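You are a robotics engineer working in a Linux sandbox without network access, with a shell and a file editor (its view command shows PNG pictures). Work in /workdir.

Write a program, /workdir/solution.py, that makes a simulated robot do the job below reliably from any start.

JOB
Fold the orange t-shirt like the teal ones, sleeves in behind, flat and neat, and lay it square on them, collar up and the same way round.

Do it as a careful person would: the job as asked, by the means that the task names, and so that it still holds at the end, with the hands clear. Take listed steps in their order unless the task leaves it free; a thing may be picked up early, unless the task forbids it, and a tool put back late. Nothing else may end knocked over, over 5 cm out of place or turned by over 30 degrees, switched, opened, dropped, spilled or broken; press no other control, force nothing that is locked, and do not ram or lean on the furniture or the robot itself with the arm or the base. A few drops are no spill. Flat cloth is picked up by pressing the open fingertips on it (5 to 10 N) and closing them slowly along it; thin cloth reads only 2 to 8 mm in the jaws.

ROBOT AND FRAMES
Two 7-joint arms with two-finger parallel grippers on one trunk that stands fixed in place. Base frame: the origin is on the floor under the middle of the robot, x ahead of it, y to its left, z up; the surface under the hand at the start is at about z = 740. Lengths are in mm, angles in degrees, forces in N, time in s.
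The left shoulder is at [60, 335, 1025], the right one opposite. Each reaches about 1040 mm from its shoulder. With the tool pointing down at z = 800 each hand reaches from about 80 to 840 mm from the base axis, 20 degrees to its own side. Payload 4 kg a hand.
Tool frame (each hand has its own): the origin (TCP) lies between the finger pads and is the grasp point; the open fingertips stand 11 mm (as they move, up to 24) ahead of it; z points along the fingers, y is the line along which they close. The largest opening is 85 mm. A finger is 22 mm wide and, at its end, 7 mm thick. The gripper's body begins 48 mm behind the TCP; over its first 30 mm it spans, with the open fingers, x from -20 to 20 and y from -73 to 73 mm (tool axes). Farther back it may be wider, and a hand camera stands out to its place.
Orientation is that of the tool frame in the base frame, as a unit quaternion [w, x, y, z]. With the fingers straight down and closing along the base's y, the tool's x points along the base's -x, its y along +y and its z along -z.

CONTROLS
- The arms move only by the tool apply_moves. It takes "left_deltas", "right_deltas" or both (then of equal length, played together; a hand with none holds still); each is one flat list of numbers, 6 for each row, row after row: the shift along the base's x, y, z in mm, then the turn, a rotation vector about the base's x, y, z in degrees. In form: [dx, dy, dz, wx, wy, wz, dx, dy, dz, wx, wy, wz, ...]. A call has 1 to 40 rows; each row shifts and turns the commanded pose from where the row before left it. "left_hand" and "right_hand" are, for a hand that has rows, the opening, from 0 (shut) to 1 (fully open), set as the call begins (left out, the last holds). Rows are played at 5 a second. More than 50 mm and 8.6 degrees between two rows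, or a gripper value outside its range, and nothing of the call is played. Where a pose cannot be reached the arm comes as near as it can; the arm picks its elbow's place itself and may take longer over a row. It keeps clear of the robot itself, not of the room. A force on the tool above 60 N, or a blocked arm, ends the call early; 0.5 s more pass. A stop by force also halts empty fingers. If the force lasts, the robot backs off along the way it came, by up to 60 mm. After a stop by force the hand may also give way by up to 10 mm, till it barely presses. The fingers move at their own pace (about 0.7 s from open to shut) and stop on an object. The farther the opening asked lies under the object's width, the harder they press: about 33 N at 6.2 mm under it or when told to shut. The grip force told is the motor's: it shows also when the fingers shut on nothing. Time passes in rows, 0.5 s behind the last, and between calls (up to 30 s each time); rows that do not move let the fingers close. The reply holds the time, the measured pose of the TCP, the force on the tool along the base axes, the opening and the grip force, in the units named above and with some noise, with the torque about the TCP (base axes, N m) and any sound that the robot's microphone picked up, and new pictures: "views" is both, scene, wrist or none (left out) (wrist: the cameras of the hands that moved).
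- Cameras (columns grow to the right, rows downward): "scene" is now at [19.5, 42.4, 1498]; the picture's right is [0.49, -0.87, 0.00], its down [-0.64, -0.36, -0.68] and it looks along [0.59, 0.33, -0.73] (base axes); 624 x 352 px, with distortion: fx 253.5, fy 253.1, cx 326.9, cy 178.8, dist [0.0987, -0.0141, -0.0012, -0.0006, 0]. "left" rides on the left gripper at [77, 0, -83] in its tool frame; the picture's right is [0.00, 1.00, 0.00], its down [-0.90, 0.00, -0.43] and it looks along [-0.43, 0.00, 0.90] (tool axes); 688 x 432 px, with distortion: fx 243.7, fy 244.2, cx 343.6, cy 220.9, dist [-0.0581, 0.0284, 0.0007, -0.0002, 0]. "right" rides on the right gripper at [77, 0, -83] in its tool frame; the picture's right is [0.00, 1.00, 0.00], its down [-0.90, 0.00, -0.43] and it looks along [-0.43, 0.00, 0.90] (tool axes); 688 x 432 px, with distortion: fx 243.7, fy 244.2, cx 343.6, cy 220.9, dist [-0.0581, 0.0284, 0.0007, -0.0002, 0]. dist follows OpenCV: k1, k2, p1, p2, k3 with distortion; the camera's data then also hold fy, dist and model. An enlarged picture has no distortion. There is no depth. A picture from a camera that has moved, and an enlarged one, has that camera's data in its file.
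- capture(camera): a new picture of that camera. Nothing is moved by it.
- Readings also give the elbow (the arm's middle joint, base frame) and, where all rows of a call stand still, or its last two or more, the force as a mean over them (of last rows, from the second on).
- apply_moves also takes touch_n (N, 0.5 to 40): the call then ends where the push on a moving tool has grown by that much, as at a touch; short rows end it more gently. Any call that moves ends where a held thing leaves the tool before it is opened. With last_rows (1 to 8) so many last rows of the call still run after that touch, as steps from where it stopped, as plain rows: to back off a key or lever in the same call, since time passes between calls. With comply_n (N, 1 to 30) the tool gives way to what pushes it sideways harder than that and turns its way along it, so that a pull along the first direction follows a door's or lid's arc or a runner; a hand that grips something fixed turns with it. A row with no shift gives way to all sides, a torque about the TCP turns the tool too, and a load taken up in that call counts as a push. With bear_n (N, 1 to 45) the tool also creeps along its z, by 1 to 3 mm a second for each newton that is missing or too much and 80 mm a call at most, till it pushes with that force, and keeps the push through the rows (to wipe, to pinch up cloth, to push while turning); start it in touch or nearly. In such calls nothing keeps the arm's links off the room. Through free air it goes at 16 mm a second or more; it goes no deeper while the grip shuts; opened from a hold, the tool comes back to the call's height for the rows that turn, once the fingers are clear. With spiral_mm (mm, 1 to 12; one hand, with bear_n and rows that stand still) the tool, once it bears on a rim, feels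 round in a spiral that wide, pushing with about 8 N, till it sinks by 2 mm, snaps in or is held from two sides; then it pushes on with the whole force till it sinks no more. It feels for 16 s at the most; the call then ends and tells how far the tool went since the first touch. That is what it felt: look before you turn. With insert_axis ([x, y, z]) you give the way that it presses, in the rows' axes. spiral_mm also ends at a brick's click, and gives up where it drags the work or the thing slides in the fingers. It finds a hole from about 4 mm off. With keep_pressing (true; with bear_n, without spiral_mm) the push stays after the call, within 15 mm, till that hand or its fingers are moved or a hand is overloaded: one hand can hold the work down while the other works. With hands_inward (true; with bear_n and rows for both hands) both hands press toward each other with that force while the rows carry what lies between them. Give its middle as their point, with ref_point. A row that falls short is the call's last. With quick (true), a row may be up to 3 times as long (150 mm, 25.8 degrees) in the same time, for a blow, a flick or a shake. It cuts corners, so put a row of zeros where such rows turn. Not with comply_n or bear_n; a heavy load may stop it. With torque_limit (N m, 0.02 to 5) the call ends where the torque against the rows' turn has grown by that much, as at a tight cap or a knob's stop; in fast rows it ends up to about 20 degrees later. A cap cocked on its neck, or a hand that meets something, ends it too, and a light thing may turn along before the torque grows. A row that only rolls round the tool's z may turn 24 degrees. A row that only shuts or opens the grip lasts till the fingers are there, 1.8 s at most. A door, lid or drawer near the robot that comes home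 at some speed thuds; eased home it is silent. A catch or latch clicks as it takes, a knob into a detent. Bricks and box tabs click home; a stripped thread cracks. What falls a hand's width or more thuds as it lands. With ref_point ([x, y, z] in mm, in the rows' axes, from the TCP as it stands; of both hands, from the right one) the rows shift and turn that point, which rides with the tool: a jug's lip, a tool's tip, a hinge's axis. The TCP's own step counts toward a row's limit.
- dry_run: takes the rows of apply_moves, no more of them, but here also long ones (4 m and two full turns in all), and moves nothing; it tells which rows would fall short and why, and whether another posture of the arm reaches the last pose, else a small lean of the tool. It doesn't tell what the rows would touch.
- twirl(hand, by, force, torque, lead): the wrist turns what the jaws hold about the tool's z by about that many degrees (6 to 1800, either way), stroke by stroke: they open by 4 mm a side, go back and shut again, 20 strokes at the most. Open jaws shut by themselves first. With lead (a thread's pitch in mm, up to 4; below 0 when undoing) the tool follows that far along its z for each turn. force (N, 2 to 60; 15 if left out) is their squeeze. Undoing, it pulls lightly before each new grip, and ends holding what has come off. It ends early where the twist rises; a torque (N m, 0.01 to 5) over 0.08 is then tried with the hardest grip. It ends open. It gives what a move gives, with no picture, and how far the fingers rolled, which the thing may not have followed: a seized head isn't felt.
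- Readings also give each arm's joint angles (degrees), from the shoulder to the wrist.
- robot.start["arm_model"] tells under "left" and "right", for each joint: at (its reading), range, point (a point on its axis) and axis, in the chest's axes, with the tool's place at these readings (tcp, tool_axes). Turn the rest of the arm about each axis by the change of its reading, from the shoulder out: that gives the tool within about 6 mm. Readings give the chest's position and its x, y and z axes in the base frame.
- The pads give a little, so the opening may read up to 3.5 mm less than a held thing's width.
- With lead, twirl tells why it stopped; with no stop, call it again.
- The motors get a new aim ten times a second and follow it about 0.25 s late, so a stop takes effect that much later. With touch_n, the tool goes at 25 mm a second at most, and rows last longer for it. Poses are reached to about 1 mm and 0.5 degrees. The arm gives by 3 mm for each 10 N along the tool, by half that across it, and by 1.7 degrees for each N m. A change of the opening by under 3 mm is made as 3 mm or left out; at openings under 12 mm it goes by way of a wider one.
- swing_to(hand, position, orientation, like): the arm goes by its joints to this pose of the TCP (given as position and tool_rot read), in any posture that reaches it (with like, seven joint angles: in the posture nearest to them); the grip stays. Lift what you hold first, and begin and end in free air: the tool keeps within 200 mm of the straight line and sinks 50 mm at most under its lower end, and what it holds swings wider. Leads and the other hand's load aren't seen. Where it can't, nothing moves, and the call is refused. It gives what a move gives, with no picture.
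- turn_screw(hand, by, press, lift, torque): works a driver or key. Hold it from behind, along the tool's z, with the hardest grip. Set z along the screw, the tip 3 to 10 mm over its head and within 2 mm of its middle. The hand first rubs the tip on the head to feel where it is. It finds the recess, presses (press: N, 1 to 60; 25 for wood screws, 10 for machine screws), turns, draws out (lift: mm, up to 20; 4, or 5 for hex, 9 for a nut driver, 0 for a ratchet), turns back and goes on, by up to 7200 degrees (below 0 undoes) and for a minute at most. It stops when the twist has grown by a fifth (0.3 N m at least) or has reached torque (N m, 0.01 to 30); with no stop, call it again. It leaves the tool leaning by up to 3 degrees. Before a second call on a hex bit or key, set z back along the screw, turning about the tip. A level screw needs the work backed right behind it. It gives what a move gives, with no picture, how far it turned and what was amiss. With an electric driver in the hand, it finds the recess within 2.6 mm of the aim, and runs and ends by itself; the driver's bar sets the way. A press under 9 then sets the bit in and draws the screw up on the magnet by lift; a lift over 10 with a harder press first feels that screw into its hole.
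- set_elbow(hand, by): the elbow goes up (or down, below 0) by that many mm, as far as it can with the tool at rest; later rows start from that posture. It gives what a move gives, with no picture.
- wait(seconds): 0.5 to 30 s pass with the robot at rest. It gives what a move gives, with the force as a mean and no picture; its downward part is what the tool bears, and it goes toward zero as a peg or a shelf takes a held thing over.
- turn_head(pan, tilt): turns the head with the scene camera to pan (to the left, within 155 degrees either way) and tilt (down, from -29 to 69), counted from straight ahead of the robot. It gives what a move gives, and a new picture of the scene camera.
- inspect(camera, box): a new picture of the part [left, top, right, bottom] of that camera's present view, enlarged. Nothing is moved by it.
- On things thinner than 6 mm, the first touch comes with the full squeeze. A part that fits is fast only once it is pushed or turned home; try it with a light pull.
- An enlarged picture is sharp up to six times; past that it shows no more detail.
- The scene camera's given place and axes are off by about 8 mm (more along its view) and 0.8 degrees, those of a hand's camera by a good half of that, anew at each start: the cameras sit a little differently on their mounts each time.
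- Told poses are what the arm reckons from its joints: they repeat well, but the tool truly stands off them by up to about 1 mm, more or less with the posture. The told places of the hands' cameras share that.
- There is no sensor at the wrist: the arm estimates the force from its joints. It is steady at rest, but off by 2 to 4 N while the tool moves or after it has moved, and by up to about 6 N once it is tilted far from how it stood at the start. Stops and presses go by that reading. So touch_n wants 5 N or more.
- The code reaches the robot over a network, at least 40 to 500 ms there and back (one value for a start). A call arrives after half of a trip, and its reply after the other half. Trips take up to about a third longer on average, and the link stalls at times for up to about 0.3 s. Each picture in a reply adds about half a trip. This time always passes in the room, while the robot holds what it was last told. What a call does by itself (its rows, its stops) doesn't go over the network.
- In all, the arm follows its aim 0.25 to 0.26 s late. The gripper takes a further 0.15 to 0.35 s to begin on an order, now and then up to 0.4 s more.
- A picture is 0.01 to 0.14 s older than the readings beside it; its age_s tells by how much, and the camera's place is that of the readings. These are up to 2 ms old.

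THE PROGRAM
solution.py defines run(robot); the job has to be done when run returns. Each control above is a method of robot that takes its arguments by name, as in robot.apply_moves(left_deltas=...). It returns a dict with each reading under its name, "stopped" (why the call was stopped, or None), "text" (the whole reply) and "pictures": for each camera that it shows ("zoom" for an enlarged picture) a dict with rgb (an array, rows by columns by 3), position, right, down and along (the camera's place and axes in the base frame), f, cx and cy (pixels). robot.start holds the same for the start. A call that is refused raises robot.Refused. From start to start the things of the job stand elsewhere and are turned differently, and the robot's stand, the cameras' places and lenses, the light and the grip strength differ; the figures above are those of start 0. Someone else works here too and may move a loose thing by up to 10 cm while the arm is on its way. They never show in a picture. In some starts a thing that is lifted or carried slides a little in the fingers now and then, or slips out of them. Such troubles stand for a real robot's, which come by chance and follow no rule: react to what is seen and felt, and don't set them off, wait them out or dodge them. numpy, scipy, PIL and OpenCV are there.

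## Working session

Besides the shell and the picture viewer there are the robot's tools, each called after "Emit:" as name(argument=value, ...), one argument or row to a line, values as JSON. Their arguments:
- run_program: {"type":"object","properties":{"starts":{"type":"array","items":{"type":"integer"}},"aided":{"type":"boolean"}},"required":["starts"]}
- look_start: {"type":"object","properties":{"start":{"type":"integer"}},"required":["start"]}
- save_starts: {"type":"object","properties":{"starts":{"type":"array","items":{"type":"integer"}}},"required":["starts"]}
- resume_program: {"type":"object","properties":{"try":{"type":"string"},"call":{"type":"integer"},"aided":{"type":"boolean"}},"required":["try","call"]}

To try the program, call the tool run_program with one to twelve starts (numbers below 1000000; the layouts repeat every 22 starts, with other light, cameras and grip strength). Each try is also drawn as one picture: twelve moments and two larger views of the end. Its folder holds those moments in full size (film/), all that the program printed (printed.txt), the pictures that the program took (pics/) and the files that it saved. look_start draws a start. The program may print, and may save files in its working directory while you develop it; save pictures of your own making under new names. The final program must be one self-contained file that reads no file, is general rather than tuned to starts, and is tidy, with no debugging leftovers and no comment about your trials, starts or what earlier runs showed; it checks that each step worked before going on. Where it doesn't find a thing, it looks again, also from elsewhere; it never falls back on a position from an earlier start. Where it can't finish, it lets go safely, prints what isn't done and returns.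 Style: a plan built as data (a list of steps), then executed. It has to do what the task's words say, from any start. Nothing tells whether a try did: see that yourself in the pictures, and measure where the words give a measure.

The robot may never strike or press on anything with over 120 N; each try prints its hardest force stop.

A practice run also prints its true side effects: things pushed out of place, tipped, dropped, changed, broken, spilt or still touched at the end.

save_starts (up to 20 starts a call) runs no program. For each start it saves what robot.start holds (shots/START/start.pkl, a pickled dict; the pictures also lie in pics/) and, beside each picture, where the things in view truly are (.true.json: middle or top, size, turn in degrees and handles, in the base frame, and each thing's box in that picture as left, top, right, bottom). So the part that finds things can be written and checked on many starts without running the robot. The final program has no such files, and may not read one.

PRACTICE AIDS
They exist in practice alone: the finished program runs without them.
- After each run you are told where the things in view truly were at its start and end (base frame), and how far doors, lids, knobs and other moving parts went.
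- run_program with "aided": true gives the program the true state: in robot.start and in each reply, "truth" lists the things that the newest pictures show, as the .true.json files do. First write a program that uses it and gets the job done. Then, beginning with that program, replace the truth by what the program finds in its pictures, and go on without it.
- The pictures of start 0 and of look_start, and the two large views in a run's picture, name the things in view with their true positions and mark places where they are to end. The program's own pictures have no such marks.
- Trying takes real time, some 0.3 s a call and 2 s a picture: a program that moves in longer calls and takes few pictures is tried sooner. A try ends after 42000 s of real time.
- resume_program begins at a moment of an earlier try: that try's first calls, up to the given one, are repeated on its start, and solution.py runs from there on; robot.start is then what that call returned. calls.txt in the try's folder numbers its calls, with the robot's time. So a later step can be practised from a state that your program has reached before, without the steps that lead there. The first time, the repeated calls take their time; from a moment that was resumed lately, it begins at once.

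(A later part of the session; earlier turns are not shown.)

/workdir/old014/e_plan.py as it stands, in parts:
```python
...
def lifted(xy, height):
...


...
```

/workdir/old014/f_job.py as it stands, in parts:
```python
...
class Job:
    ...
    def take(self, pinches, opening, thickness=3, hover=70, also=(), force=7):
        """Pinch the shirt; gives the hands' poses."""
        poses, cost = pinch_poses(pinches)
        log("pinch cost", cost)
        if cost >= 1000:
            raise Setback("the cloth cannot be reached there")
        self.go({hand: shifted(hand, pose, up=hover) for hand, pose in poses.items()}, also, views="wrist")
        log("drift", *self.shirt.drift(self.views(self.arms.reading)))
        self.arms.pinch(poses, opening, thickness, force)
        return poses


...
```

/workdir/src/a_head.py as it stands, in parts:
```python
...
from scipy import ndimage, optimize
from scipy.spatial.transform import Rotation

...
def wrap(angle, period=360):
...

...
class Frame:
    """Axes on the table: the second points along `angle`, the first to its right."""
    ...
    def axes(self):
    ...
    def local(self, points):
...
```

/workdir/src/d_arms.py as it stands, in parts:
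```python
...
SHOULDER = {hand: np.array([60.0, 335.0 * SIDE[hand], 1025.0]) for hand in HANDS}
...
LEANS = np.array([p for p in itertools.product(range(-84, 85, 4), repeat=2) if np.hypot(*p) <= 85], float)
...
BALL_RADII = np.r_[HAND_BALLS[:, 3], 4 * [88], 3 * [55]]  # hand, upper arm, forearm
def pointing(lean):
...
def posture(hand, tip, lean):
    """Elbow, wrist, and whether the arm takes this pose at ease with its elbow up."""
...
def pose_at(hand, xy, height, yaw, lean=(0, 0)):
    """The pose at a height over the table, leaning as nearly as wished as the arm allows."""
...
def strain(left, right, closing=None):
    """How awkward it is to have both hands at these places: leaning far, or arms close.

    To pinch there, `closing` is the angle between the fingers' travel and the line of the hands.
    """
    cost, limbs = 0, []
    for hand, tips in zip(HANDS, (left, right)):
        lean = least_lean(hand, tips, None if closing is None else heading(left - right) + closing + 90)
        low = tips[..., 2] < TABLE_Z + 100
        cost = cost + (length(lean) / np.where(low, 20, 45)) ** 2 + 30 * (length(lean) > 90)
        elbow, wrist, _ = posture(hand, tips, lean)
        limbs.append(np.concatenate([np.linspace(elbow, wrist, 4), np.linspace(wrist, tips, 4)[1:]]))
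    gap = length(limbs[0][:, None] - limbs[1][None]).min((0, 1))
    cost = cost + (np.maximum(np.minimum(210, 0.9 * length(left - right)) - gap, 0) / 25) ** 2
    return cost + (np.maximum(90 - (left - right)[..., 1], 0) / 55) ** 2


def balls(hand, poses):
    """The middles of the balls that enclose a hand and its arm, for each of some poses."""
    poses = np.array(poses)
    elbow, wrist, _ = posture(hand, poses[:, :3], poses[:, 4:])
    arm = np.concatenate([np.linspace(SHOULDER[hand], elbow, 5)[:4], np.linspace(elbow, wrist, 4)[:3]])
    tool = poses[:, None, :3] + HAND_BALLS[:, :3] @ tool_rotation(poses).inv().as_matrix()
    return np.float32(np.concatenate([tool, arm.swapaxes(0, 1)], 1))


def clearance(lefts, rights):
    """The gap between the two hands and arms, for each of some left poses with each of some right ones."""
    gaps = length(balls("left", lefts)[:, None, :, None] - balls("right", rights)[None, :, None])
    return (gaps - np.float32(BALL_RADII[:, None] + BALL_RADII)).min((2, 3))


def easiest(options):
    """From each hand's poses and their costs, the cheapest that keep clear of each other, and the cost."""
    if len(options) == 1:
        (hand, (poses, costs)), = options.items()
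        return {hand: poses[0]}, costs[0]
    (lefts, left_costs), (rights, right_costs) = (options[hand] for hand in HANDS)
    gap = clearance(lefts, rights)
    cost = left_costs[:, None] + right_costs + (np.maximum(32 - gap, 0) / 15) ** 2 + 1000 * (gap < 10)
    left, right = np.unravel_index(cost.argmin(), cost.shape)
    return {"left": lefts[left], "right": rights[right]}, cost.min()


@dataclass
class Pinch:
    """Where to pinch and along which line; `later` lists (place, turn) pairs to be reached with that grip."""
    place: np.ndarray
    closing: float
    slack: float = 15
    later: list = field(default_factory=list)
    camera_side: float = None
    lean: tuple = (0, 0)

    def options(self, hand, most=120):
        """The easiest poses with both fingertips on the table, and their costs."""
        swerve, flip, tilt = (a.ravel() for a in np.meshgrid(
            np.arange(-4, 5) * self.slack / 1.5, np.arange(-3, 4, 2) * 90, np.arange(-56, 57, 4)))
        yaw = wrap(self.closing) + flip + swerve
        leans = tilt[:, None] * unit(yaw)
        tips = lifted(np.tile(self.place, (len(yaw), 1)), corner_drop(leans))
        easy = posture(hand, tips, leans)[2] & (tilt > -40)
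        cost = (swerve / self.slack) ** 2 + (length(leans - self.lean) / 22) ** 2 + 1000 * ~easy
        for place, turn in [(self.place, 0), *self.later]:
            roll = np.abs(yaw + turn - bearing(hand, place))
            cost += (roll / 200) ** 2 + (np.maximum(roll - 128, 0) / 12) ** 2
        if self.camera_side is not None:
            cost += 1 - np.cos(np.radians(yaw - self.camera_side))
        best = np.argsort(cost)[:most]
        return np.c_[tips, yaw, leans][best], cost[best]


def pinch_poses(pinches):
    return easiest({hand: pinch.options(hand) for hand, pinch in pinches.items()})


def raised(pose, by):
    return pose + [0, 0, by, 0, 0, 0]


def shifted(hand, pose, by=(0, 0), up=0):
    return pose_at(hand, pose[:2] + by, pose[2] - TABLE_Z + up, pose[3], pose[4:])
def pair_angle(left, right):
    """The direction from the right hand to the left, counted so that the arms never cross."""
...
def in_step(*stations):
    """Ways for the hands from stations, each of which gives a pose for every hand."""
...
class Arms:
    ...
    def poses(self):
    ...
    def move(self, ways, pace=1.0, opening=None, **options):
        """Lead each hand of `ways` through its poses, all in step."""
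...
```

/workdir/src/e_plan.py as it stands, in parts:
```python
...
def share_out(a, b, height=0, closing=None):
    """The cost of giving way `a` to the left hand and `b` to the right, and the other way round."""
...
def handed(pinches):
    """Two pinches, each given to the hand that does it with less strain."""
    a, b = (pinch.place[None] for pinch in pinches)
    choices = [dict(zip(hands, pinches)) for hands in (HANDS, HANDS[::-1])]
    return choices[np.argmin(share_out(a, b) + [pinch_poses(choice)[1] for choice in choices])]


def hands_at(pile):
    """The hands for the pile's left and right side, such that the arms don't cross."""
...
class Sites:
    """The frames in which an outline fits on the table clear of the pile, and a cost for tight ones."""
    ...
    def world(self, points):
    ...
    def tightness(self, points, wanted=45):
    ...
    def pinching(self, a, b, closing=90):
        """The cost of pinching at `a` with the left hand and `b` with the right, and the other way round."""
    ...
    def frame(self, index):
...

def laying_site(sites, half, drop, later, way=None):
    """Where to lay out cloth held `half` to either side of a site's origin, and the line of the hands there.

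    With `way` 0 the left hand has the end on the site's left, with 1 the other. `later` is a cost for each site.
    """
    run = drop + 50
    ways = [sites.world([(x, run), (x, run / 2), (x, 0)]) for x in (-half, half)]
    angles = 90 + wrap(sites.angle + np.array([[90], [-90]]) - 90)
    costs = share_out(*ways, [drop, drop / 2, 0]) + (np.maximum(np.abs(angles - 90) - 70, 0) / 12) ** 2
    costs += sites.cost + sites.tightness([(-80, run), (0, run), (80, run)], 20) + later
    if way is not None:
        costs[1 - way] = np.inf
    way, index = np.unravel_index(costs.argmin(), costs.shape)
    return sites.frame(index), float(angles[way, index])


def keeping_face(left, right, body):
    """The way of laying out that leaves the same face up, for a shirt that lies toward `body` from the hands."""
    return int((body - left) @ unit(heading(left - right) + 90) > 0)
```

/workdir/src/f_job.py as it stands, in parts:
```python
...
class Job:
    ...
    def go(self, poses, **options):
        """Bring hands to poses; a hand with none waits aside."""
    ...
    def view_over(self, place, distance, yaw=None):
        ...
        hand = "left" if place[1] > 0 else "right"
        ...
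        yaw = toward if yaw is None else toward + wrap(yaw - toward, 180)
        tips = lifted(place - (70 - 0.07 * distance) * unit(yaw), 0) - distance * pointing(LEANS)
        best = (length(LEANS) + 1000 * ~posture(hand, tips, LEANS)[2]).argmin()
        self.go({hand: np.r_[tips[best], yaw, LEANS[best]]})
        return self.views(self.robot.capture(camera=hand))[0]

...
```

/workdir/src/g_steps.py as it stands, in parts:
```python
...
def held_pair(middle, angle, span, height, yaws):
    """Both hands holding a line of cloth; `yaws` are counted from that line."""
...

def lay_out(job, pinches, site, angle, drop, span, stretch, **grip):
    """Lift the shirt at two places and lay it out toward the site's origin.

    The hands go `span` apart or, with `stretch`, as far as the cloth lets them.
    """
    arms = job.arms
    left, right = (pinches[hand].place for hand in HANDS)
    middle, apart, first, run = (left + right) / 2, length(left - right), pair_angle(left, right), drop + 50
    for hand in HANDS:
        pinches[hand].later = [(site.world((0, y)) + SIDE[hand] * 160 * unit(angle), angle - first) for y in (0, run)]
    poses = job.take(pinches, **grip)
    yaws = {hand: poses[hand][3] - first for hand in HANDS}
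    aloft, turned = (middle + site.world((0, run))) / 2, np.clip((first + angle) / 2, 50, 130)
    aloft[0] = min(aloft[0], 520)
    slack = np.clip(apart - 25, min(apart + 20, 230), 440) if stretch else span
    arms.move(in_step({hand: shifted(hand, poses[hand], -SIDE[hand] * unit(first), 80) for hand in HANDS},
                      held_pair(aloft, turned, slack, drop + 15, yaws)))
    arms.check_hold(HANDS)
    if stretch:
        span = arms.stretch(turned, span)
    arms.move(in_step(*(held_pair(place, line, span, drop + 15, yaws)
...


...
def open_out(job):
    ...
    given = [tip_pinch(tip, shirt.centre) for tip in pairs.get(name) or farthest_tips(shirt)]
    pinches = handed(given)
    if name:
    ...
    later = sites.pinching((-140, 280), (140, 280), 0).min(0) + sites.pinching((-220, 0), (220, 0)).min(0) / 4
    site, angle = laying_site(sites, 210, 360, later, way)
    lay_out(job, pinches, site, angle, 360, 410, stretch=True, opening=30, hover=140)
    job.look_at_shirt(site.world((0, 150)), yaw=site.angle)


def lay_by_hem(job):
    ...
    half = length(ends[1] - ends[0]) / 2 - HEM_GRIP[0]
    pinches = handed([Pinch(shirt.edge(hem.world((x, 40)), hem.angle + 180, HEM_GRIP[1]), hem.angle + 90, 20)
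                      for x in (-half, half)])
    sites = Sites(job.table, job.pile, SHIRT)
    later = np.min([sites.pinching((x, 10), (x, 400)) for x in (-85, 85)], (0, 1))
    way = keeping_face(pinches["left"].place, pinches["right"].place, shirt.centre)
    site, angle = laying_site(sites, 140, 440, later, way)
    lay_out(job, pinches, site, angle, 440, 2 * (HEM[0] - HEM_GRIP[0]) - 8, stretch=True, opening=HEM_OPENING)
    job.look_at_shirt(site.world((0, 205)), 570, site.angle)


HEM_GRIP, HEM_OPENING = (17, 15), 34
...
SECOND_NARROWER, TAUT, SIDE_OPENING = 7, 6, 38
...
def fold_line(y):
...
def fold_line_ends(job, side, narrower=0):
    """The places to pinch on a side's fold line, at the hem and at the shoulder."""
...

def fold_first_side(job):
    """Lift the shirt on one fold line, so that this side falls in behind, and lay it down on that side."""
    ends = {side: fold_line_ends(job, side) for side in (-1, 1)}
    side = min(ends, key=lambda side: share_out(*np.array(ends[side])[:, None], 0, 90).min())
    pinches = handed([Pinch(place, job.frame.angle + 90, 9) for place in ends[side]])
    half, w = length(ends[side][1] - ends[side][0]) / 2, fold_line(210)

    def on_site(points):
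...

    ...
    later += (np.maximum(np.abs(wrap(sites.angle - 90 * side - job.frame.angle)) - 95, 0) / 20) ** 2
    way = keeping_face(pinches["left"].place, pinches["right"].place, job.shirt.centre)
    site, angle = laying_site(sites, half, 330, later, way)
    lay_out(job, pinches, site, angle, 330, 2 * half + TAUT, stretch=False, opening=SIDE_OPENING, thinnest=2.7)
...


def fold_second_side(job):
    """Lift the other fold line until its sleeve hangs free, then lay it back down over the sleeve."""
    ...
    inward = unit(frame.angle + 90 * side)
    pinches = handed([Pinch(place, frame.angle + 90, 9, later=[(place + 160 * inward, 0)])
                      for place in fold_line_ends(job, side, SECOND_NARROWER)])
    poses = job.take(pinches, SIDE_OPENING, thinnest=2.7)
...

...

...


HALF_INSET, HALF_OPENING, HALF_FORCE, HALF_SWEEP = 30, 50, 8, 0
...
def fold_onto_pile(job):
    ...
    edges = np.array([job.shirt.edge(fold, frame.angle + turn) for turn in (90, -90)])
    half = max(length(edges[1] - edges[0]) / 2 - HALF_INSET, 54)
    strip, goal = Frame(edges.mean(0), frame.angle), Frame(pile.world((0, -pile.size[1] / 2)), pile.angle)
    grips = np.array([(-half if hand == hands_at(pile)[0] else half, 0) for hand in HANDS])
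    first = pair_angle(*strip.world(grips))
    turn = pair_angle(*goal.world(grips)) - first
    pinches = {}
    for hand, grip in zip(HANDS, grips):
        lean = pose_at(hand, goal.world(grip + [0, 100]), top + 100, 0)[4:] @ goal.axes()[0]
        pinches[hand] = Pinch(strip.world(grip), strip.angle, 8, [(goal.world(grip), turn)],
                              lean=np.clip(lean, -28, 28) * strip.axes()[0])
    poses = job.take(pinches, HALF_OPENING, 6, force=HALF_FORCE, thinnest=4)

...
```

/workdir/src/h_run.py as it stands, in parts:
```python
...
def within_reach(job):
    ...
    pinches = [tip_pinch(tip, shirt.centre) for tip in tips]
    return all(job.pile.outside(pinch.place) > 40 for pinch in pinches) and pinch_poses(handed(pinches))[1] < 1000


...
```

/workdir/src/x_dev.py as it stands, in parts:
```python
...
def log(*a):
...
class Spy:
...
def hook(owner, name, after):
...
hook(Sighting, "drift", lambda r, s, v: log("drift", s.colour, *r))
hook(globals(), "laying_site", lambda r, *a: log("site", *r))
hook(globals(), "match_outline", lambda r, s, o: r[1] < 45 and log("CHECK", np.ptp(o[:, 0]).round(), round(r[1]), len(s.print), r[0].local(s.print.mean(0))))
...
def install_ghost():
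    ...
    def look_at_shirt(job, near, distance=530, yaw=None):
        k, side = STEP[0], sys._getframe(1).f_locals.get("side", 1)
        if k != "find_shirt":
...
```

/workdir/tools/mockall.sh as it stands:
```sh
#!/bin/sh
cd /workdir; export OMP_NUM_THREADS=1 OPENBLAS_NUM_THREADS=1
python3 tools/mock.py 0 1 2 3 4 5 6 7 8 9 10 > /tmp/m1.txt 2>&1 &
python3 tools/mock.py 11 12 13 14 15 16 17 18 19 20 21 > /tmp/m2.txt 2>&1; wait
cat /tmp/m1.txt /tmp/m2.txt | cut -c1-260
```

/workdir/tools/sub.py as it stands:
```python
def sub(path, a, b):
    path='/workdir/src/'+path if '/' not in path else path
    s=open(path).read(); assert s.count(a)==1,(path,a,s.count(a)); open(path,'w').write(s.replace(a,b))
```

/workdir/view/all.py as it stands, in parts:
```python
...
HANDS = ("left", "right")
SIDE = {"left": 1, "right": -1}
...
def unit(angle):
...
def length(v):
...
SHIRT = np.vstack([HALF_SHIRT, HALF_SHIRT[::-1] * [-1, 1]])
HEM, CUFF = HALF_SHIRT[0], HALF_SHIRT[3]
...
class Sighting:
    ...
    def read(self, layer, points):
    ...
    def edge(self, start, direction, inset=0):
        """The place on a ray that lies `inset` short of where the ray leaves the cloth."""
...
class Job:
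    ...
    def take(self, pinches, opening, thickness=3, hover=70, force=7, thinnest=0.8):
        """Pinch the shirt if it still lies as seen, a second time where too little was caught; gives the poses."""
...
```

```bash
cd /workdir && python3 - <<'E'
exec(open('/workdir/tools/sub.py').read())
sub('d_arms.py','''        limbs.append(np.concatenate([np.linspace(elbow, wrist, 4), np.linspace(wrist, tips, 4)[1:]]))
    gap = length(limbs[0][:, None] - limbs[1][None]).min((0, 1))
''','''        limbs.append(np.concatenate([np.linspace(elbow, wrist, 4), np.linspace(wrist, tips, 4)[1:]]))
        uppers.append(np.linspace(SHOULDER[hand], elbow, 4)[:3])
    gap = np.min([length(a[:, None] - b).min((0, 1)) - thicker for a, b, thicker in (
        (*limbs, 0), (uppers[0], limbs[1], 35), (uppers[1], limbs[0], 35))], 0)
''')
sub('d_arms.py','cost, limbs = 0, []','cost, limbs, uppers = 0, [], []')
sub('e_plan.py','''    """Two pinches, each given to the hand that does it with less strain."""''','''    """Two pinches, each given to the hand that does it with less strain, and the cost."""''')
sub('e_plan.py','''    return choices[np.argmin(share_out(a, b) + [pinch_poses(choice)[1] for choice in choices])]''','''    costs = share_out(a, b) + [pinch_poses(choice)[1] for choice in choices]
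    return choices[costs.argmin()], costs.min()''')
g='g_steps.py'
sub(g,'pinches = handed(given)','pinches, _ = handed(given)')
sub(g,'''    pinches = handed([Pinch(shirt.edge(hem.world((x, 40)), hem.angle + 180, HEM_GRIP[1]), hem.angle + 90, 20)
                      for x in (-half, half)])''','''    pinches, _ = handed([Pinch(shirt.edge(hem.world((x, 40)), hem.angle + 180, HEM_GRIP[1]), hem.angle + 90, 20)
                         for x in (-half, half)])''')
sub(g,'''    ends = {side: fold_line_ends(job, side) for side in (-1, 1)}
    side = min(ends, key=lambda side: share_out(*np.array(ends[side])[:, None], 0, 90).min())
    pinches = handed([Pinch(place, job.frame.angle + 90, 9) for place in ends[side]])
    half, w = length(ends[side][1] - ends[side][0]) / 2, fold_line(210)
''','''    choices = {side: handed([Pinch(place, job.frame.angle + 90, 9) for place in fold_line_ends(job, side)])
               for side in (-1, 1)}
    side = min(choices, key=lambda side: choices[side][1])
    pinches, _ = choices[side]
    left, right = (pinches[hand].place for hand in HANDS)
    half, w = length(left - right) / 2, fold_line(210)
''')
sub(g,'''    way = keeping_face(pinches["left"].place, pinches["right"].place, job.shirt.centre)
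    site, angle = laying_site(sites, half, 330, later, way)''','''    site, angle = laying_site(sites, half, 330, later, keeping_face(left, right, job.shirt.centre))''')
sub(g,'''    pinches = handed([Pinch(place, frame.angle + 90, 9, later=[(place + 160 * inward, 0)])
                      for place in fold_line_ends(job, side, SECOND_NARROWER)])''','''    pinches, _ = handed([Pinch(place, frame.angle + 90, 9, later=[(place + 160 * inward, 0)])
                         for place in fold_line_ends(job, side, SECOND_NARROWER)])''')
sub('h_run.py','pinch_poses(handed(pinches))[1] < 1000','handed(pinches)[1] < 1000')
sub(g,'''    slack = np.clip(apart - 25, min(apart + 20, 230), 440) if stretch else span
    arms.move(in_step({hand: shifted(hand, poses[hand], -SIDE[hand] * unit(first), 80) for hand in HANDS},
                      held_pair(aloft, turned, slack, drop + 15, yaws)))
''','''    slack = np.clip(apart - 25, min(apart + 20, 230), 440) if stretch else span
    room = max(span - slack, 0) + 50 * stretch
    wide = held_pair(aloft, turned, slack + room, drop + 15, yaws)
    arms.move(in_step({hand: shifted(hand, poses[hand], -SIDE[hand] * unit(first), 80) for hand in HANDS},
                      {hand: shifted(hand, wide[hand], -SIDE[hand] * room / 2 * unit(turned)) for hand in HANDS}))
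''')
sub('f_job.py','''        tips = lifted(place - (70 - 0.07 * distance) * unit(yaw), 0) - distance * pointing(LEANS)
        best = (length(LEANS) + 1000 * ~posture(hand, tips, LEANS)[2]).argmin()
        self.go({hand: np.r_[tips[best], yaw, LEANS[best]]})
''','''        nearer = np.array([0, 25, 50, 100])[:, None]
        tips = lifted(place - (70 - 0.07 * distance) * unit(yaw), 0) - (distance - nearer)[..., None] * pointing(LEANS)
        cost = length(LEANS) + nearer / 3 + 1000 * ~posture(hand, tips, LEANS)[2]
        best = np.unravel_index(cost.argmin(), cost.shape)
        self.go({hand: np.r_[tips[best], yaw, LEANS[best[1]]]})
''')
E
tools/build.sh; tools/mockall.sh; for k in $(seq 0 21); do echo -n "$k: "; grep -E "^(site|pinch cost)" /tmp/mock/$k/log.txt | sed 's/Frame(origin=array(//; s/), angle=/ /; s/pinch cost/c/; s/site//' | tr '\n' ';'; echo; done
```

```text
1524 solution.py
start 0 t 317.4 real 22 open hem first second onto_pile !(the cloth cannot be reached there) ?shirt onto_pile !(the cloth cannot be reached there) ?shirt onto_pile !(the cloth cannot be reached there) ?shirt shake shake shake shake shake shake shake shake Halt
start 1    uneasy ['fold_onto_pile'] right [ 277.2 -635.7  899. ] [19.6 22.5] 166.33589544298
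t 144.0 real 38 open hem first second onto_pile
start 2 t 139.8 real 51 open hem first second onto_pile
start 3 t 150.2 real 66 open hem first second onto_pile
start 4 t 139.8 real 81 open hem first second onto_pile
start 5 t 141.8 real 96 open hem first second onto_pile
start 6 t 141.0 real 112 open hem first second onto_pile
start 7 t 142.2 real 127 open hem first second onto_pile
start 8 t 141.0 real 141 open hem first second onto_pile
start 9 t 143.8 real 156 open hem first second onto_pile
start 10 t 139.8 real 171 open hem first second onto_pile
start 11    uneasy ['fold_onto_pile'] left [ 242.2 -338.1  885.5] [-28. -14.] -204.95118692622236
   uneasy ['fold_onto_pile'] left [ 318.  -364.2  835.3] [ 2. -8.] -212.7968613536629
   uneasy ['fold_onto_pile'] left [ 316.2 -365.6  771.3] [ 6.4 -4.8] -215.27364499312978
   uneasy ['fold_onto_pile'] left [ 316.2 -365.6  769.3] [ 6.4 -4.8] -215.27364499312978
   uneasy ['fold_onto_pile'] left [ 316.2 -365.6  769.3] [ 6.4 -4.8] -215.27364499312978
   uneasy ['fold_onto_pile'] left [ 316.4 -358.6 1045.9] [  6. -22.] -212.18184671618403
t 145.0 real 15 open hem first second onto_pile
start 12 t 141.2 real 29 open hem first second onto_pile
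start 13 t 139.8 real 43 open hem first second onto_pile
start 14 t 144.6 real 57 open hem first second onto_pile
start 15 t 140.2 real 72 open hem first second onto_pile
start 16 t 150.2 real 87 open hem first second onto_pile
start 17 t 140.2 real 102 open hem first second onto_pile
start 18 t 142.4 real 117 open hem first second onto_pile
start 19 t 139.6 real 131 open hem first second onto_pile
start 20 t 142.6 real 148 open hem first second onto_pile
start 21 t 142.0 real 163 open hem first second onto_pile
0:  [350., 300.] 0.0) 90.0;c 6.3; [796.7, 251.8] 165.0) 75.0;c 0.9; [340.3, 272. ] 0.0) 90.0;c 9.4;c 0.3;c 1030.5;c 1030.5;c 1030.5;c 0.3;c 0.0;c 0.0;c 0.0;c 0.0;c 0.0;c 0.0;c 0.0;
1:  [300., -30.] 0.0) 90.0;c 3.6; [721.7,  18.2] -165.0) 105.0;c 0.2; [361.4, -40.7] 30.0) 120.0;c 2.2;c 0.3;c 4.5;
2:  [300.,  30.] 0.0) 90.0;c 2.9; [721.7,  71.8] 165.0) 75.0;c 0.2; [361.4, 100.7] -30.0) 60.0;c 1.6;c 0.3;c 1.8;
3:  [375., -60.] 0.0) 90.0;c 6.6; [768.5,   3.5] -135.0) 135.0;c 0.6; [ 461.2, -100.3] 30.0) 120.0;c 1.0;c 0.3;c 14.1;
4:  [330.3, 190.1] -15.0) 75.0;c 2.5; [721.7,  71.8] 165.0) 75.0;c 0.3; [361.4, 220.7] -30.0) 60.0;c 1.8;c 0.2;c 2.4;
5:  [325.,   0.] 0.0) 90.0;c 3.0; [741.5,  29. ] 150.0) 60.0;c 0.4; [410.9,  99.8] -30.0) 60.0;c 1.0;c 0.3;c 2.1;
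6:  [325.,   0.] 0.0) 90.0;c 2.9; [741.5,  29. ] 150.0) 60.0;c 0.4; [411.7,  71.1] -30.0) 60.0;c 1.0;c 0.3;c 1.9;
7:  [325.,   0.] 0.0) 90.0;c 3.0; [741.5,  29. ] 150.0) 60.0;c 0.4; [411.7, 101.1] -30.0) 60.0;c 1.0;c 0.3;c 2.1;
8:  [325.,   0.] 0.0) 90.0;c 2.9; [741.5,  29. ] 150.0) 60.0;c 0.4; [410.9, 159.8] -30.0) 60.0;c 1.1;c 0.2;c 2.6;
9:  [425.,  60.] 0.0) 90.0;c 3.5; [793.5, -33.5] 135.0) 45.0;c 0.5; [510.7, 129.4] -30.0) 60.0;c 1.1;c 0.3;c 12.0;
10:  [635.,  30.] -180.0) 90.0;c 3.3; [288.3, 138.2] -15.0) 75.0;c 0.2; [ 446.5, -115.3] 60.0) 150.0;c 0.3;c 0.1;c 2.8;
11:  [ 275., -390.] 0.0) 90.0;c 10.9; [ 707., -360.] -180.0) 90.0;c 1.1; [ 292.3, -364.4] -15.0) 75.0;c 8.3;c 0.3;c 60.0;
12:  [325.,   0.] 0.0) 90.0;c 2.9; [741.5,  29. ] 150.0) 60.0;c 0.4; [410.9,  69.8] -30.0) 60.0;c 1.0;c 0.3;c 1.7;
13:  [330.3, 190.1] -15.0) 75.0;c 2.5; [721.7,  71.8] 165.0) 75.0;c 0.3; [361.4, 220.7] -30.0) 60.0;c 1.8;c 0.2;c 2.3;
14:  [300., -30.] 0.0) 90.0;c 3.3; [721.7,  18.2] -165.0) 105.0;c 0.2; [361.9, -41.6] 30.0) 120.0;c 2.2;c 0.3;c 4.4;
15:  [330.3, 220.1] -15.0) 75.0;c 2.5; [721.7, 131.8] 165.0) 75.0;c 0.3; [361.2, 250.3] -30.0) 60.0;c 1.8;c 0.1;c 2.3;
16:  [375., -60.] 0.0) 90.0;c 7.8; [768.5,   3.5] -135.0) 135.0;c 0.6; [ 461.4, -100.7] 30.0) 120.0;c 1.0;c 0.3;c 13.7;
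17:  [300.,  30.] 0.0) 90.0;c 2.9; [721.7,  71.8] 165.0) 75.0;c 0.2; [361.2,  40.3] -30.0) 60.0;c 1.5;c 0.3;c 1.6;
18:  [425.,  60.] 0.0) 90.0;c 3.9; [793.5, -33.5] 135.0) 45.0;c 0.5; [511.9, 131.6] -30.0) 60.0;c 1.1;c 0.3;c 11.9;
19:  [325.,  30.] 0.0) 90.0;c 2.9; [741.5,  29. ] 150.0) 60.0;c 0.4; [410.9, 189.8] -30.0) 60.0;c 1.1;c 0.2;c 2.0;
20:  [ 275., -300.] 0.0) 90.0;c 10.2; [ 746.7, -221.8] -165.0) 105.0;c 0.4; [ 292.3, -244.4] -15.0) 75.0;c 3.8;c 0.5;c 2.4;
21:  [325.,   0.] 0.0) 90.0;c 2.9; [741.5,  29. ] 150.0) 60.0;c 0.4; [411.2,  70.3] -30.0) 60.0;c 1.0;c 0.3;c 1.7;
```

```bash
cd /workdir && python3 - <<'E'
exec(open('/workdir/tools/sub.py').read())
d='d_arms.py'
sub(d,'''    gaps = length(balls("left", lefts)[:, None, :, None] - balls("right", rights)[None, :, None])
    return (gaps - np.float32(BALL_RADII[:, None] + BALL_RADII)).min((2, 3))
''','''    a, b = balls("left", lefts), balls("right", rights)
    gaps = cdist(a.reshape(-1, 3), b.reshape(-1, 3)).reshape(*a.shape[:2], *b.shape[:2])
    return ((gaps - BALL_RADII[:, None, None]).min(1) - BALL_RADII).min(2)
''')
sub(d,'return np.float32(np.concatenate([tool, arm.swapaxes(0, 1)], 1))','return np.concatenate([tool, arm.swapaxes(0, 1)], 1)')
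sub('a_head.py','from scipy.spatial.transform','from scipy.spatial.distance import cdist\nfrom scipy.spatial.transform')
sub(d,'''    if len(options) == 1:
        (hand, (poses, costs)), = options.items()
        return {hand: poses[0]}, costs[0]
''','''    alone = {hand: poses[costs.argmin()] for hand, (poses, costs) in options.items()}
    if len(alone) == 1 or clearance([alone["left"]], [alone["right"]]).min() > 32:
        return alone, sum(costs.min() for _, costs in options.values())
''')
s=open('src/e_plan.py').read()
a=s.index('def laying_site'); b=s.index('def keeping_face')
s=s[:a]+'''@dataclass
class Laying:
    """How to lay the shirt out: it hangs `drop` long, and the hands end at the site's origin, in line along `angle`."""
    pinches: dict
    site: Frame
    angle: float
    drop: float
    cost: float


def plan_laying(pinches, sites, half, drop, way, rough, exact=lambda site: 0):
    """The best site for cloth held `half` to either side of its origin.

    With `way` 0 the left hand has the end on the site's left, with 1 the other, with None either.
    What follows there costs `rough` for each site; the likeliest sites are then weighed by `exact`.
    """
    run, first = drop + 50, pair_angle(pinches["left"].place, pinches["right"].place)
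    tracks = [sites.world([(x, run), (x, run / 2), (x, 0)]) for x in (-half, half)]
    angles = 90 + wrap(sites.angle + np.array([[90], [-90]]) - 90)
    costs = share_out(*tracks, [drop, drop / 2, 0]) + (np.maximum(np.abs(angles - 90) - 70, 0) / 12) ** 2
    costs += sites.cost + sites.tightness([(-80, run), (0, run), (80, run)], 20) + rough
    if way is not None:
        costs[1 - way] = np.inf
    plans, count = [], Counter()
    for choice in zip(*np.unravel_index(np.argsort(costs, None), costs.shape)):
        site, angle = sites.frame(choice[1]), float(angles[choice])
        if plans and costs[choice] >= min(plan.cost for plan in plans):
            break
        count[site.angle] += 1
        if count[site.angle] in (1, 3, 7):
            held = {hand: replace(pinch, later=[(site.world((0, y)) + SIDE[hand] * half * unit(angle), angle - first)
                                                for y in (0, run)]) for hand, pinch in pinches.items()}
            plans.append(Laying(held, site, angle, drop, costs[choice] + pinch_poses(held)[1] + exact(site)))
    return min(plans, key=lambda plan: plan.cost)


'''+s[b:]
open('src/e_plan.py','w').write(s)
g='g_steps.py'
sub(g,'''def lay_out(job, pinches, site, angle, drop, span, stretch, **grip):
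    """Lift the shirt at two places and lay it out toward the site's origin.

    The hands go `span` apart or, with `stretch`, as far as the cloth lets them.
    """
    arms = job.arms
    left, right = (pinches[hand].place for hand in HANDS)
    middle, apart, first, run = (left + right) / 2, length(left - right), pair_angle(left, right), drop + 50
    for hand in HANDS:
        pinches[hand].later = [(site.world((0, y)) + SIDE[hand] * 160 * unit(angle), angle - first) for y in (0, run)]
    poses = job.take(pinches, **grip)
''','''def lay_out(job, plan, span, stretch, **grip):
    """Lift the shirt and lay it out, with the hands `span` apart or, with `stretch`, as far as the cloth lets them."""
    arms, site, angle, drop = job.arms, plan.site, plan.angle, plan.drop
    left, right = (plan.pinches[hand].place for hand in HANDS)
    middle, apart, first, run = (left + right) / 2, length(left - right), pair_angle(left, right), drop + 50
    poses = job.take(plan.pinches, **grip)
''')
sub(g,'''    site, angle = laying_site(sites, 210, 360, later, way)
    lay_out(job, pinches, site, angle, 360, 410, stretch=True, opening=30, hover=140)
    job.look_at_shirt(site.world((0, 150)), yaw=site.angle)
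''','''    plan = plan_laying(pinches, sites, 210, 360, way, later)
    lay_out(job, plan, 410, stretch=True, opening=30, hover=140)
    job.look_at_shirt(plan.site.world((0, 150)), 530, plan.site.angle)
''')
sub(g,'''    later = np.min([sites.pinching((x, 10), (x, 400)) for x in (-85, 85)], (0, 1))
    way = keeping_face(pinches["left"].place, pinches["right"].place, shirt.centre)
    site, angle = laying_site(sites, 140, 440, later, way)
    lay_out(job, pinches, site, angle, 440, 2 * (HEM[0] - HEM_GRIP[0]) - 8, stretch=True, opening=HEM_OPENING)
    job.look_at_shirt(site.world((0, 205)), 570, site.angle)
''','''    # The wrists roll least if the end that is to point away from the robot goes to the hand farther from the pile.
    collar_left = (hands_at(job.pile) == HANDS) == (job.pile.origin[1] < job.table.origin[1])
    later = np.min([sites.pinching((x, 10), (x, 400)) for x in (-85, 85)], 0)
    later[int(not collar_left)] += 8
    way = keeping_face(pinches["left"].place, pinches["right"].place, shirt.centre)
    plan = plan_laying(pinches, sites, 140, 440, way, later.min(0))
    lay_out(job, plan, 2 * (HEM[0] - HEM_GRIP[0]) - 8, stretch=True, opening=HEM_OPENING)
    job.look_at_shirt(plan.site.world((0, 205)), 570, plan.site.angle)
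''')
s=open('src/'+g).read()
a=s.index('def fold_first_side'); b=s.index('def fold_second_side')
s=s[:a]+'''def halving_pinches(job, strip, half):
    """The pinches to either side of a strip's middle, each leaning as its hand will have to at the pile."""
    goal = Frame(job.pile.world((0, -job.pile.size[1] / 2)), job.pile.angle)
    grips = np.array([(-half if hand == hands_at(job.pile)[0] else half, 0) for hand in HANDS])
    turn, pinches = pair_angle(*goal.world(grips)) - pair_angle(*strip.world(grips)), {}
    for hand, grip in zip(HANDS, grips):
        lean = pose_at(hand, goal.world(grip + [0, 100]), job.pile_height + 100, 0)[4:] @ goal.axes()[0]
        pinches[hand] = Pinch(strip.world(grip), strip.angle, 8, [(goal.world(grip), turn)],
                              lean=np.clip(lean, -28, 28) * strip.axes()[0])
    return pinches


def plan_first_side(job, side, hands):
    """How to lay the shirt down on one side, held on that side's fold line by these hands at hem and shoulder."""
    ends = fold_line_ends(job, side)
    pinches = {hand: Pinch(place, job.frame.angle + 90, 9) for hand, place in zip(hands, ends)}
    left, right = (pinches[hand].place for hand in HANDS)
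    half, width = length(left - right) / 2, fold_line(210)

    def on_site(points):
        points = np.asarray(points, float)
        return np.stack([side * (points[..., 1] - 18 - half), width - side * points[..., 0]], -1)

    def exact(site):
        strip = Frame(site.world(on_site((0, 210))), site.angle - 90 * side)
        return (handed([Pinch(place, site.angle, 9) for place in site.world(other_line)])[1]
                + pinch_poses(halving_pinches(job, strip, 56))[1])

    other_line = on_site([(-side * width, 18), (-side * width, 410)])
    sites = Sites(job.table, job.pile, on_site(np.minimum(SHIRT, [width, np.inf]) * [side, 1]))
    rough = sites.pinching(*on_site([(-56, 210), (56, 210)]))[int(hands_at(job.pile) != HANDS)]
    rough += sites.pinching(*other_line).min(0) + share_out(left[None], right[None])[0]
    return plan_laying(pinches, sites, half, 330, keeping_face(left, right, job.shirt.centre), rough, exact)


def fold_first_side(job):
    """Lift the shirt on one fold line, so that this side falls in behind, and lay it down on that side."""
    plan = min((plan_first_side(job, side, hands) for side in (-1, 1) for hands in (HANDS, HANDS[::-1])),
               key=lambda plan: plan.cost)
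    span = length(plan.pinches["left"].place - plan.pinches["right"].place) + TAUT
    lay_out(job, plan, span, stretch=False, opening=SIDE_OPENING, thinnest=2.7)
    job.look_at_shirt(plan.site.world((0, 150)), 430, plan.site.angle)


'''+s[b:]
open('src/'+g,'w').write(s)
sub(g,'''    half = max(length(edges[1] - edges[0]) / 2 - HALF_INSET, 54)
    strip, goal = Frame(edges.mean(0), frame.angle), Frame(pile.world((0, -pile.size[1] / 2)), pile.angle)
    grips = np.array([(-half if hand == hands_at(pile)[0] else half, 0) for hand in HANDS])
    first = pair_angle(*strip.world(grips))
    turn = pair_angle(*goal.world(grips)) - first
    pinches = {}
    for hand, grip in zip(HANDS, grips):
        lean = pose_at(hand, goal.world(grip + [0, 100]), top + 100, 0)[4:] @ goal.axes()[0]
        pinches[hand] = Pinch(strip.world(grip), strip.angle, 8, [(goal.world(grip), turn)],
                              lean=np.clip(lean, -28, 28) * strip.axes()[0])
''','''    strip, goal = Frame(edges.mean(0), frame.angle), Frame(pile.world((0, -pile.size[1] / 2)), pile.angle)
    pinches = halving_pinches(job, strip, max(length(edges[1] - edges[0]) / 2 - HALF_INSET, 54))
    grips = strip.local([pinches[hand].place for hand in HANDS])
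    first = pair_angle(*strip.world(grips))
    turn = pair_angle(*goal.world(grips)) - first
''')
x='x_dev.py'
sub(x,'hook(globals(), "laying_site", lambda r, *a: log("site", *r))','hook(globals(), "plan_laying", lambda r, *a: log("site", r.site.origin.round(), r.site.angle, r.angle, "%.1f" % r.cost))\nhook(globals(), "plan_first_side", lambda r, job, side, hands: setattr(r, "side", side))')
sub(x,'sys._getframe(1).f_locals.get("side", 1)','getattr(sys._getframe(1).f_locals.get("plan"), "side", 1)')
E
cat > tools/costs.sh <<'E'
for f in "$@"; do echo -n "$(basename $(dirname $f)): "; grep -E "^(site|pinch cost)" $f | head -12 | sed 's/pinch cost/c/; s/site//; s/\.0 / /g; s/\. / /g; s/\.\]/]/; s/  */ /g' | awk '$NF<900' | tr '\n' ';'; echo; done
E
tools/build.sh; tools/mockall.sh; sh tools/costs.sh $(for k in $(seq 0 21); do echo /tmp/mock/$k/log.txt; done)
```

```text
1562 solution.py
start 0 t 143.8 real 39 open hem first second onto_pile
start 1 t 141.0 real 66 open hem first second onto_pile
start 2 t 139.6 real 93 open hem first second onto_pile
start 3 t 147.4 real 120 open hem first second onto_pile
start 4 t 139.8 real 144 open hem first second onto_pile
start 5 t 140.2 real 171 open hem first second onto_pile
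start 6 t 141.0 real 196 open hem first second onto_pile
start 7 t 141.2 real 218 open hem first second onto_pile
start 8 t 141.4 real 245 open hem first second onto_pile
start 9 t 142.8 real 280 open hem first second onto_pile
start 10 t 136.4 real 302 open hem first second onto_pile
start 11 t 143.6 real 37 open hem first second onto_pile
start 12 t 140.6 real 63 open hem first second onto_pile
start 13 t 139.8 real 87 open hem first second onto_pile
start 14 t 139.6 real 114 open hem first second onto_pile
start 15 t 140.2 real 142 open hem first second onto_pile
start 16 t 147.8 real 170 open hem first second onto_pile
start 17 t 140.4 real 195 open hem first second onto_pile
start 18 t 140.8 real 230 open hem first second onto_pile
start 19 t 139.2 real 256 open hem first second onto_pile
start 20 t 143.6 real 297 open hem first second onto_pile
start 21 t 140.6 real 323 open hem first second onto_pile
0:  [350 300] 0 90 8.0;c 6.2; [797 252] 165 75 8.7;c 0.9; [693 325] -165 105 64.6; [521 355] -60 30 87.9;c 3.4;c 0.6;c 6.0;
1:  [330 40] -15 75 3.8;c 3.3; [722 -18] 165 75 0.3;c 0.2; [572 85] -135 135 26.8; [ 315 -120] 0 90 4.0; [321 -4] 15 105 57.8; [ 618 -175] 165 75 4.3;c 0.7;c 0.5;c 0.2;
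2:  [330 190] -15 75 2.8;c 2.4; [722 72] 165 75 0.3;c 0.3; [599 114] -135 135 43.7; [411 109] -45 45 4.0; [346 -4] 15 105 78.0; [610 -14] 150 60 7.5;c 1.7;c 0.2;c 1.3;
3:  [375 -60] 0 90 7.2;c 6.5; [ 797 -138] 165 75 3.1;c 0.1; [685 84] -120 150 43.4; [ 396 -177] -15 75 7.6; [340 -2] 0 90 53.0; [ 718 -175] 165 75 5.0;c 2.1;c 0.6;c 0.1;
4:  [330 190] -15 75 2.8;c 2.4; [722 72] 165 75 0.3;c 0.3; [618 205] -165 105 34.8; [361 221] -30 60 4.9; [322 145] 15 105 76.6; [649 37] 135 45 11.7;c 1.9;c 0.2;c 2.4;
5:  [380 160] -15 75 3.1;c 2.5; [772 -18] 165 75 0.6;c 0.2; [668 236] -165 105 31.7; [315 -59] 0 90 4.6; [346 -64] 15 105 41.8; [660 -44] 150 60 6.6;c 0.9;c 0.5;c 0.5;
6:  [380 190] -15 75 3.0;c 2.4; [772 12] 165 75 0.7;c 0.2; [645 239] -180 90 27.6; [411 70] -30 60 5.4; [346 27] 15 105 50.3; [623 -84] 135 45 8.4;c 2.4;c 0.3;c 1.9;
7:  [380 190] -15 75 3.1;c 2.5; [772 -18] 165 75 0.6;c 0.2; [668 236] -165 105 27.9; [315 -89] 0 90 4.3; [346 -5] 15 105 39.3; [ 635 -134] 150 60 6.7;c 0.9;c 0.5;c 0.4;
8:  [380 190] -15 75 3.0;c 2.4; [772 -18] 165 75 0.6;c 0.2; [624 114] -135 135 30.5; [486 139] -45 45 5.4; [347 25] 15 105 40.3; [ 624 -113] 135 45 6.6;c 2.9;c 0.2;c 1.4;
9:  [425 90] 0 90 4.5;c 3.4; [794 -34] 135 45 3.1;c 0.5; [742 147] -165 105 107.1; [446 33] -15 75 4.6; [743 -55] 165 75 21.6;c 1.1;c 0.5;c 1.3;
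10:  [614 107] -150 120 2.6;c 2.4; [288 -48] 15 105 1.4;c 0.3; [598 114] -135 135 19.2; [471 145] -60 30 2.4; [ 491 -118] 75 165 44.8; [574 -53] 135 45 1.5;c 0.4;c 0.2;c 1.0;
11:  [ 275 -390] 0 90 12.2;c 10.9; [ 707 -360] -180 90 24.6;c 1.1; [ 392 -394] -15 75 29.0; [ 564 -245] -120 150 124.3;c 8.2;c 2.0;c 4.0;
12:  [380 190] -15 75 3.0;c 2.4; [772 12] 165 75 0.7;c 0.2; [624 113] -135 135 30.7; [315 -28] 0 90 5.1; [412 78] 30 120 50.8; [636 -73] 150 60 8.2;c 1.0;c 0.4;c 0.8;
13:  [330 190] -15 75 2.8;c 2.4; [722 72] 165 75 0.3;c 0.3; [618 205] -165 105 38.3; [361 221] -30 60 4.9; [387 108] 30 120 78.5; [599 67] 135 45 19.1;c 1.9;c 0.2;c 2.3;
14:  [330 40] -15 75 3.2;c 2.7; [722 -18] 165 75 0.3;c 0.2; [573 84] -135 135 27.2; [ 315 -150] 0 90 3.9; [321 -34] 15 105 58.7; [ 610 -104] 150 60 4.3;c 0.6;c 0.5;c 0.2;
15:  [330 250] -15 75 2.8;c 2.4; [722 132] 165 75 0.5;c 0.3; [618 206] -165 105 55.2; [361 250] -30 60 5.3; [362 138] 30 120 83.8; [611 137] 150 60 31.3;c 2.0;c 0.1;c 2.3;
16:  [ 375 -150] 0 90 8.4;c 7.7; [ 797 -138] 165 75 3.1;c 0.1; [660 84] -120 150 43.8; [ 396 -146] -15 75 7.8; [397 -66] 15 105 58.1; [ 718 -174] 165 75 5.0;c 2.1;c 0.6;c 0.1;
17:  [330 190] -15 75 2.8;c 2.5; [722 72] 165 75 0.3;c 0.3; [618 176] -165 105 37.5; [315 -89] 0 90 4.2; [346 -4] 15 105 76.0; [ 598 -144] 135 45 7.4;c 0.8;c 0.5;c 0.3;
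18:  [425 60] 0 90 5.0;c 3.9; [794 -34] 135 45 3.1;c 0.5; [743 144] -165 105 109.6; [447 65] -15 75 4.5; [739 64] -165 105 30.4;c 1.1;c 0.5;c 1.2;
19:  [380 160] -15 75 3.1;c 2.5; [772 -18] 165 75 0.6;c 0.2; [668 266] -165 105 30.7; [461 138] -45 45 5.2; [346 27] 15 105 39.8; [623 -24] 135 45 7.1;c 2.8;c 0.2;c 1.5;
20:  [ 330 -340] 15 105 10.6;c 10.0; [ 747 -222] -165 105 11.2;c 0.4; [ 342 -244] -15 75 9.3; [ 589 -125] -120 150 101.1;c 3.8;c 0.5;c 1.6;
21:  [380 190] -15 75 3.0;c 2.4; [772 12] 165 75 0.7;c 0.2; [624 144] -135 135 31.6; [290 -28] 0 90 4.8; [411 20] 30 120 51.0; [635 -75] 150 60 8.1;c 1.0;c 0.4;c 1.2;
```

```bash
cd /workdir && ls && wc -l src/*.py && cat src/y_exp.py && cat tools/build.sh
```

```text
__pycache__
old014
pics
runs
shots
solution.py
src
start0
tools
view
   91 src/a_head.py
  178 src/b_vision.py
  226 src/c_shirt.py
  331 src/d_arms.py
   93 src/e_plan.py
  149 src/f_job.py
  276 src/g_steps.py
  106 src/h_run.py
  111 src/x_dev.py
    1 src/y_exp.py
 1562 total
P.update(ghost=1, cap=260)
#!/bin/sh
# build.sh dev | final
cd /workdir
if [ "$1" = final ]; then cat src/[a-w]_*.py > solution.py; else cat src/[a-z]_*.py > solution.py; fi
python3 -m py_compile solution.py && wc -l solution.py
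```

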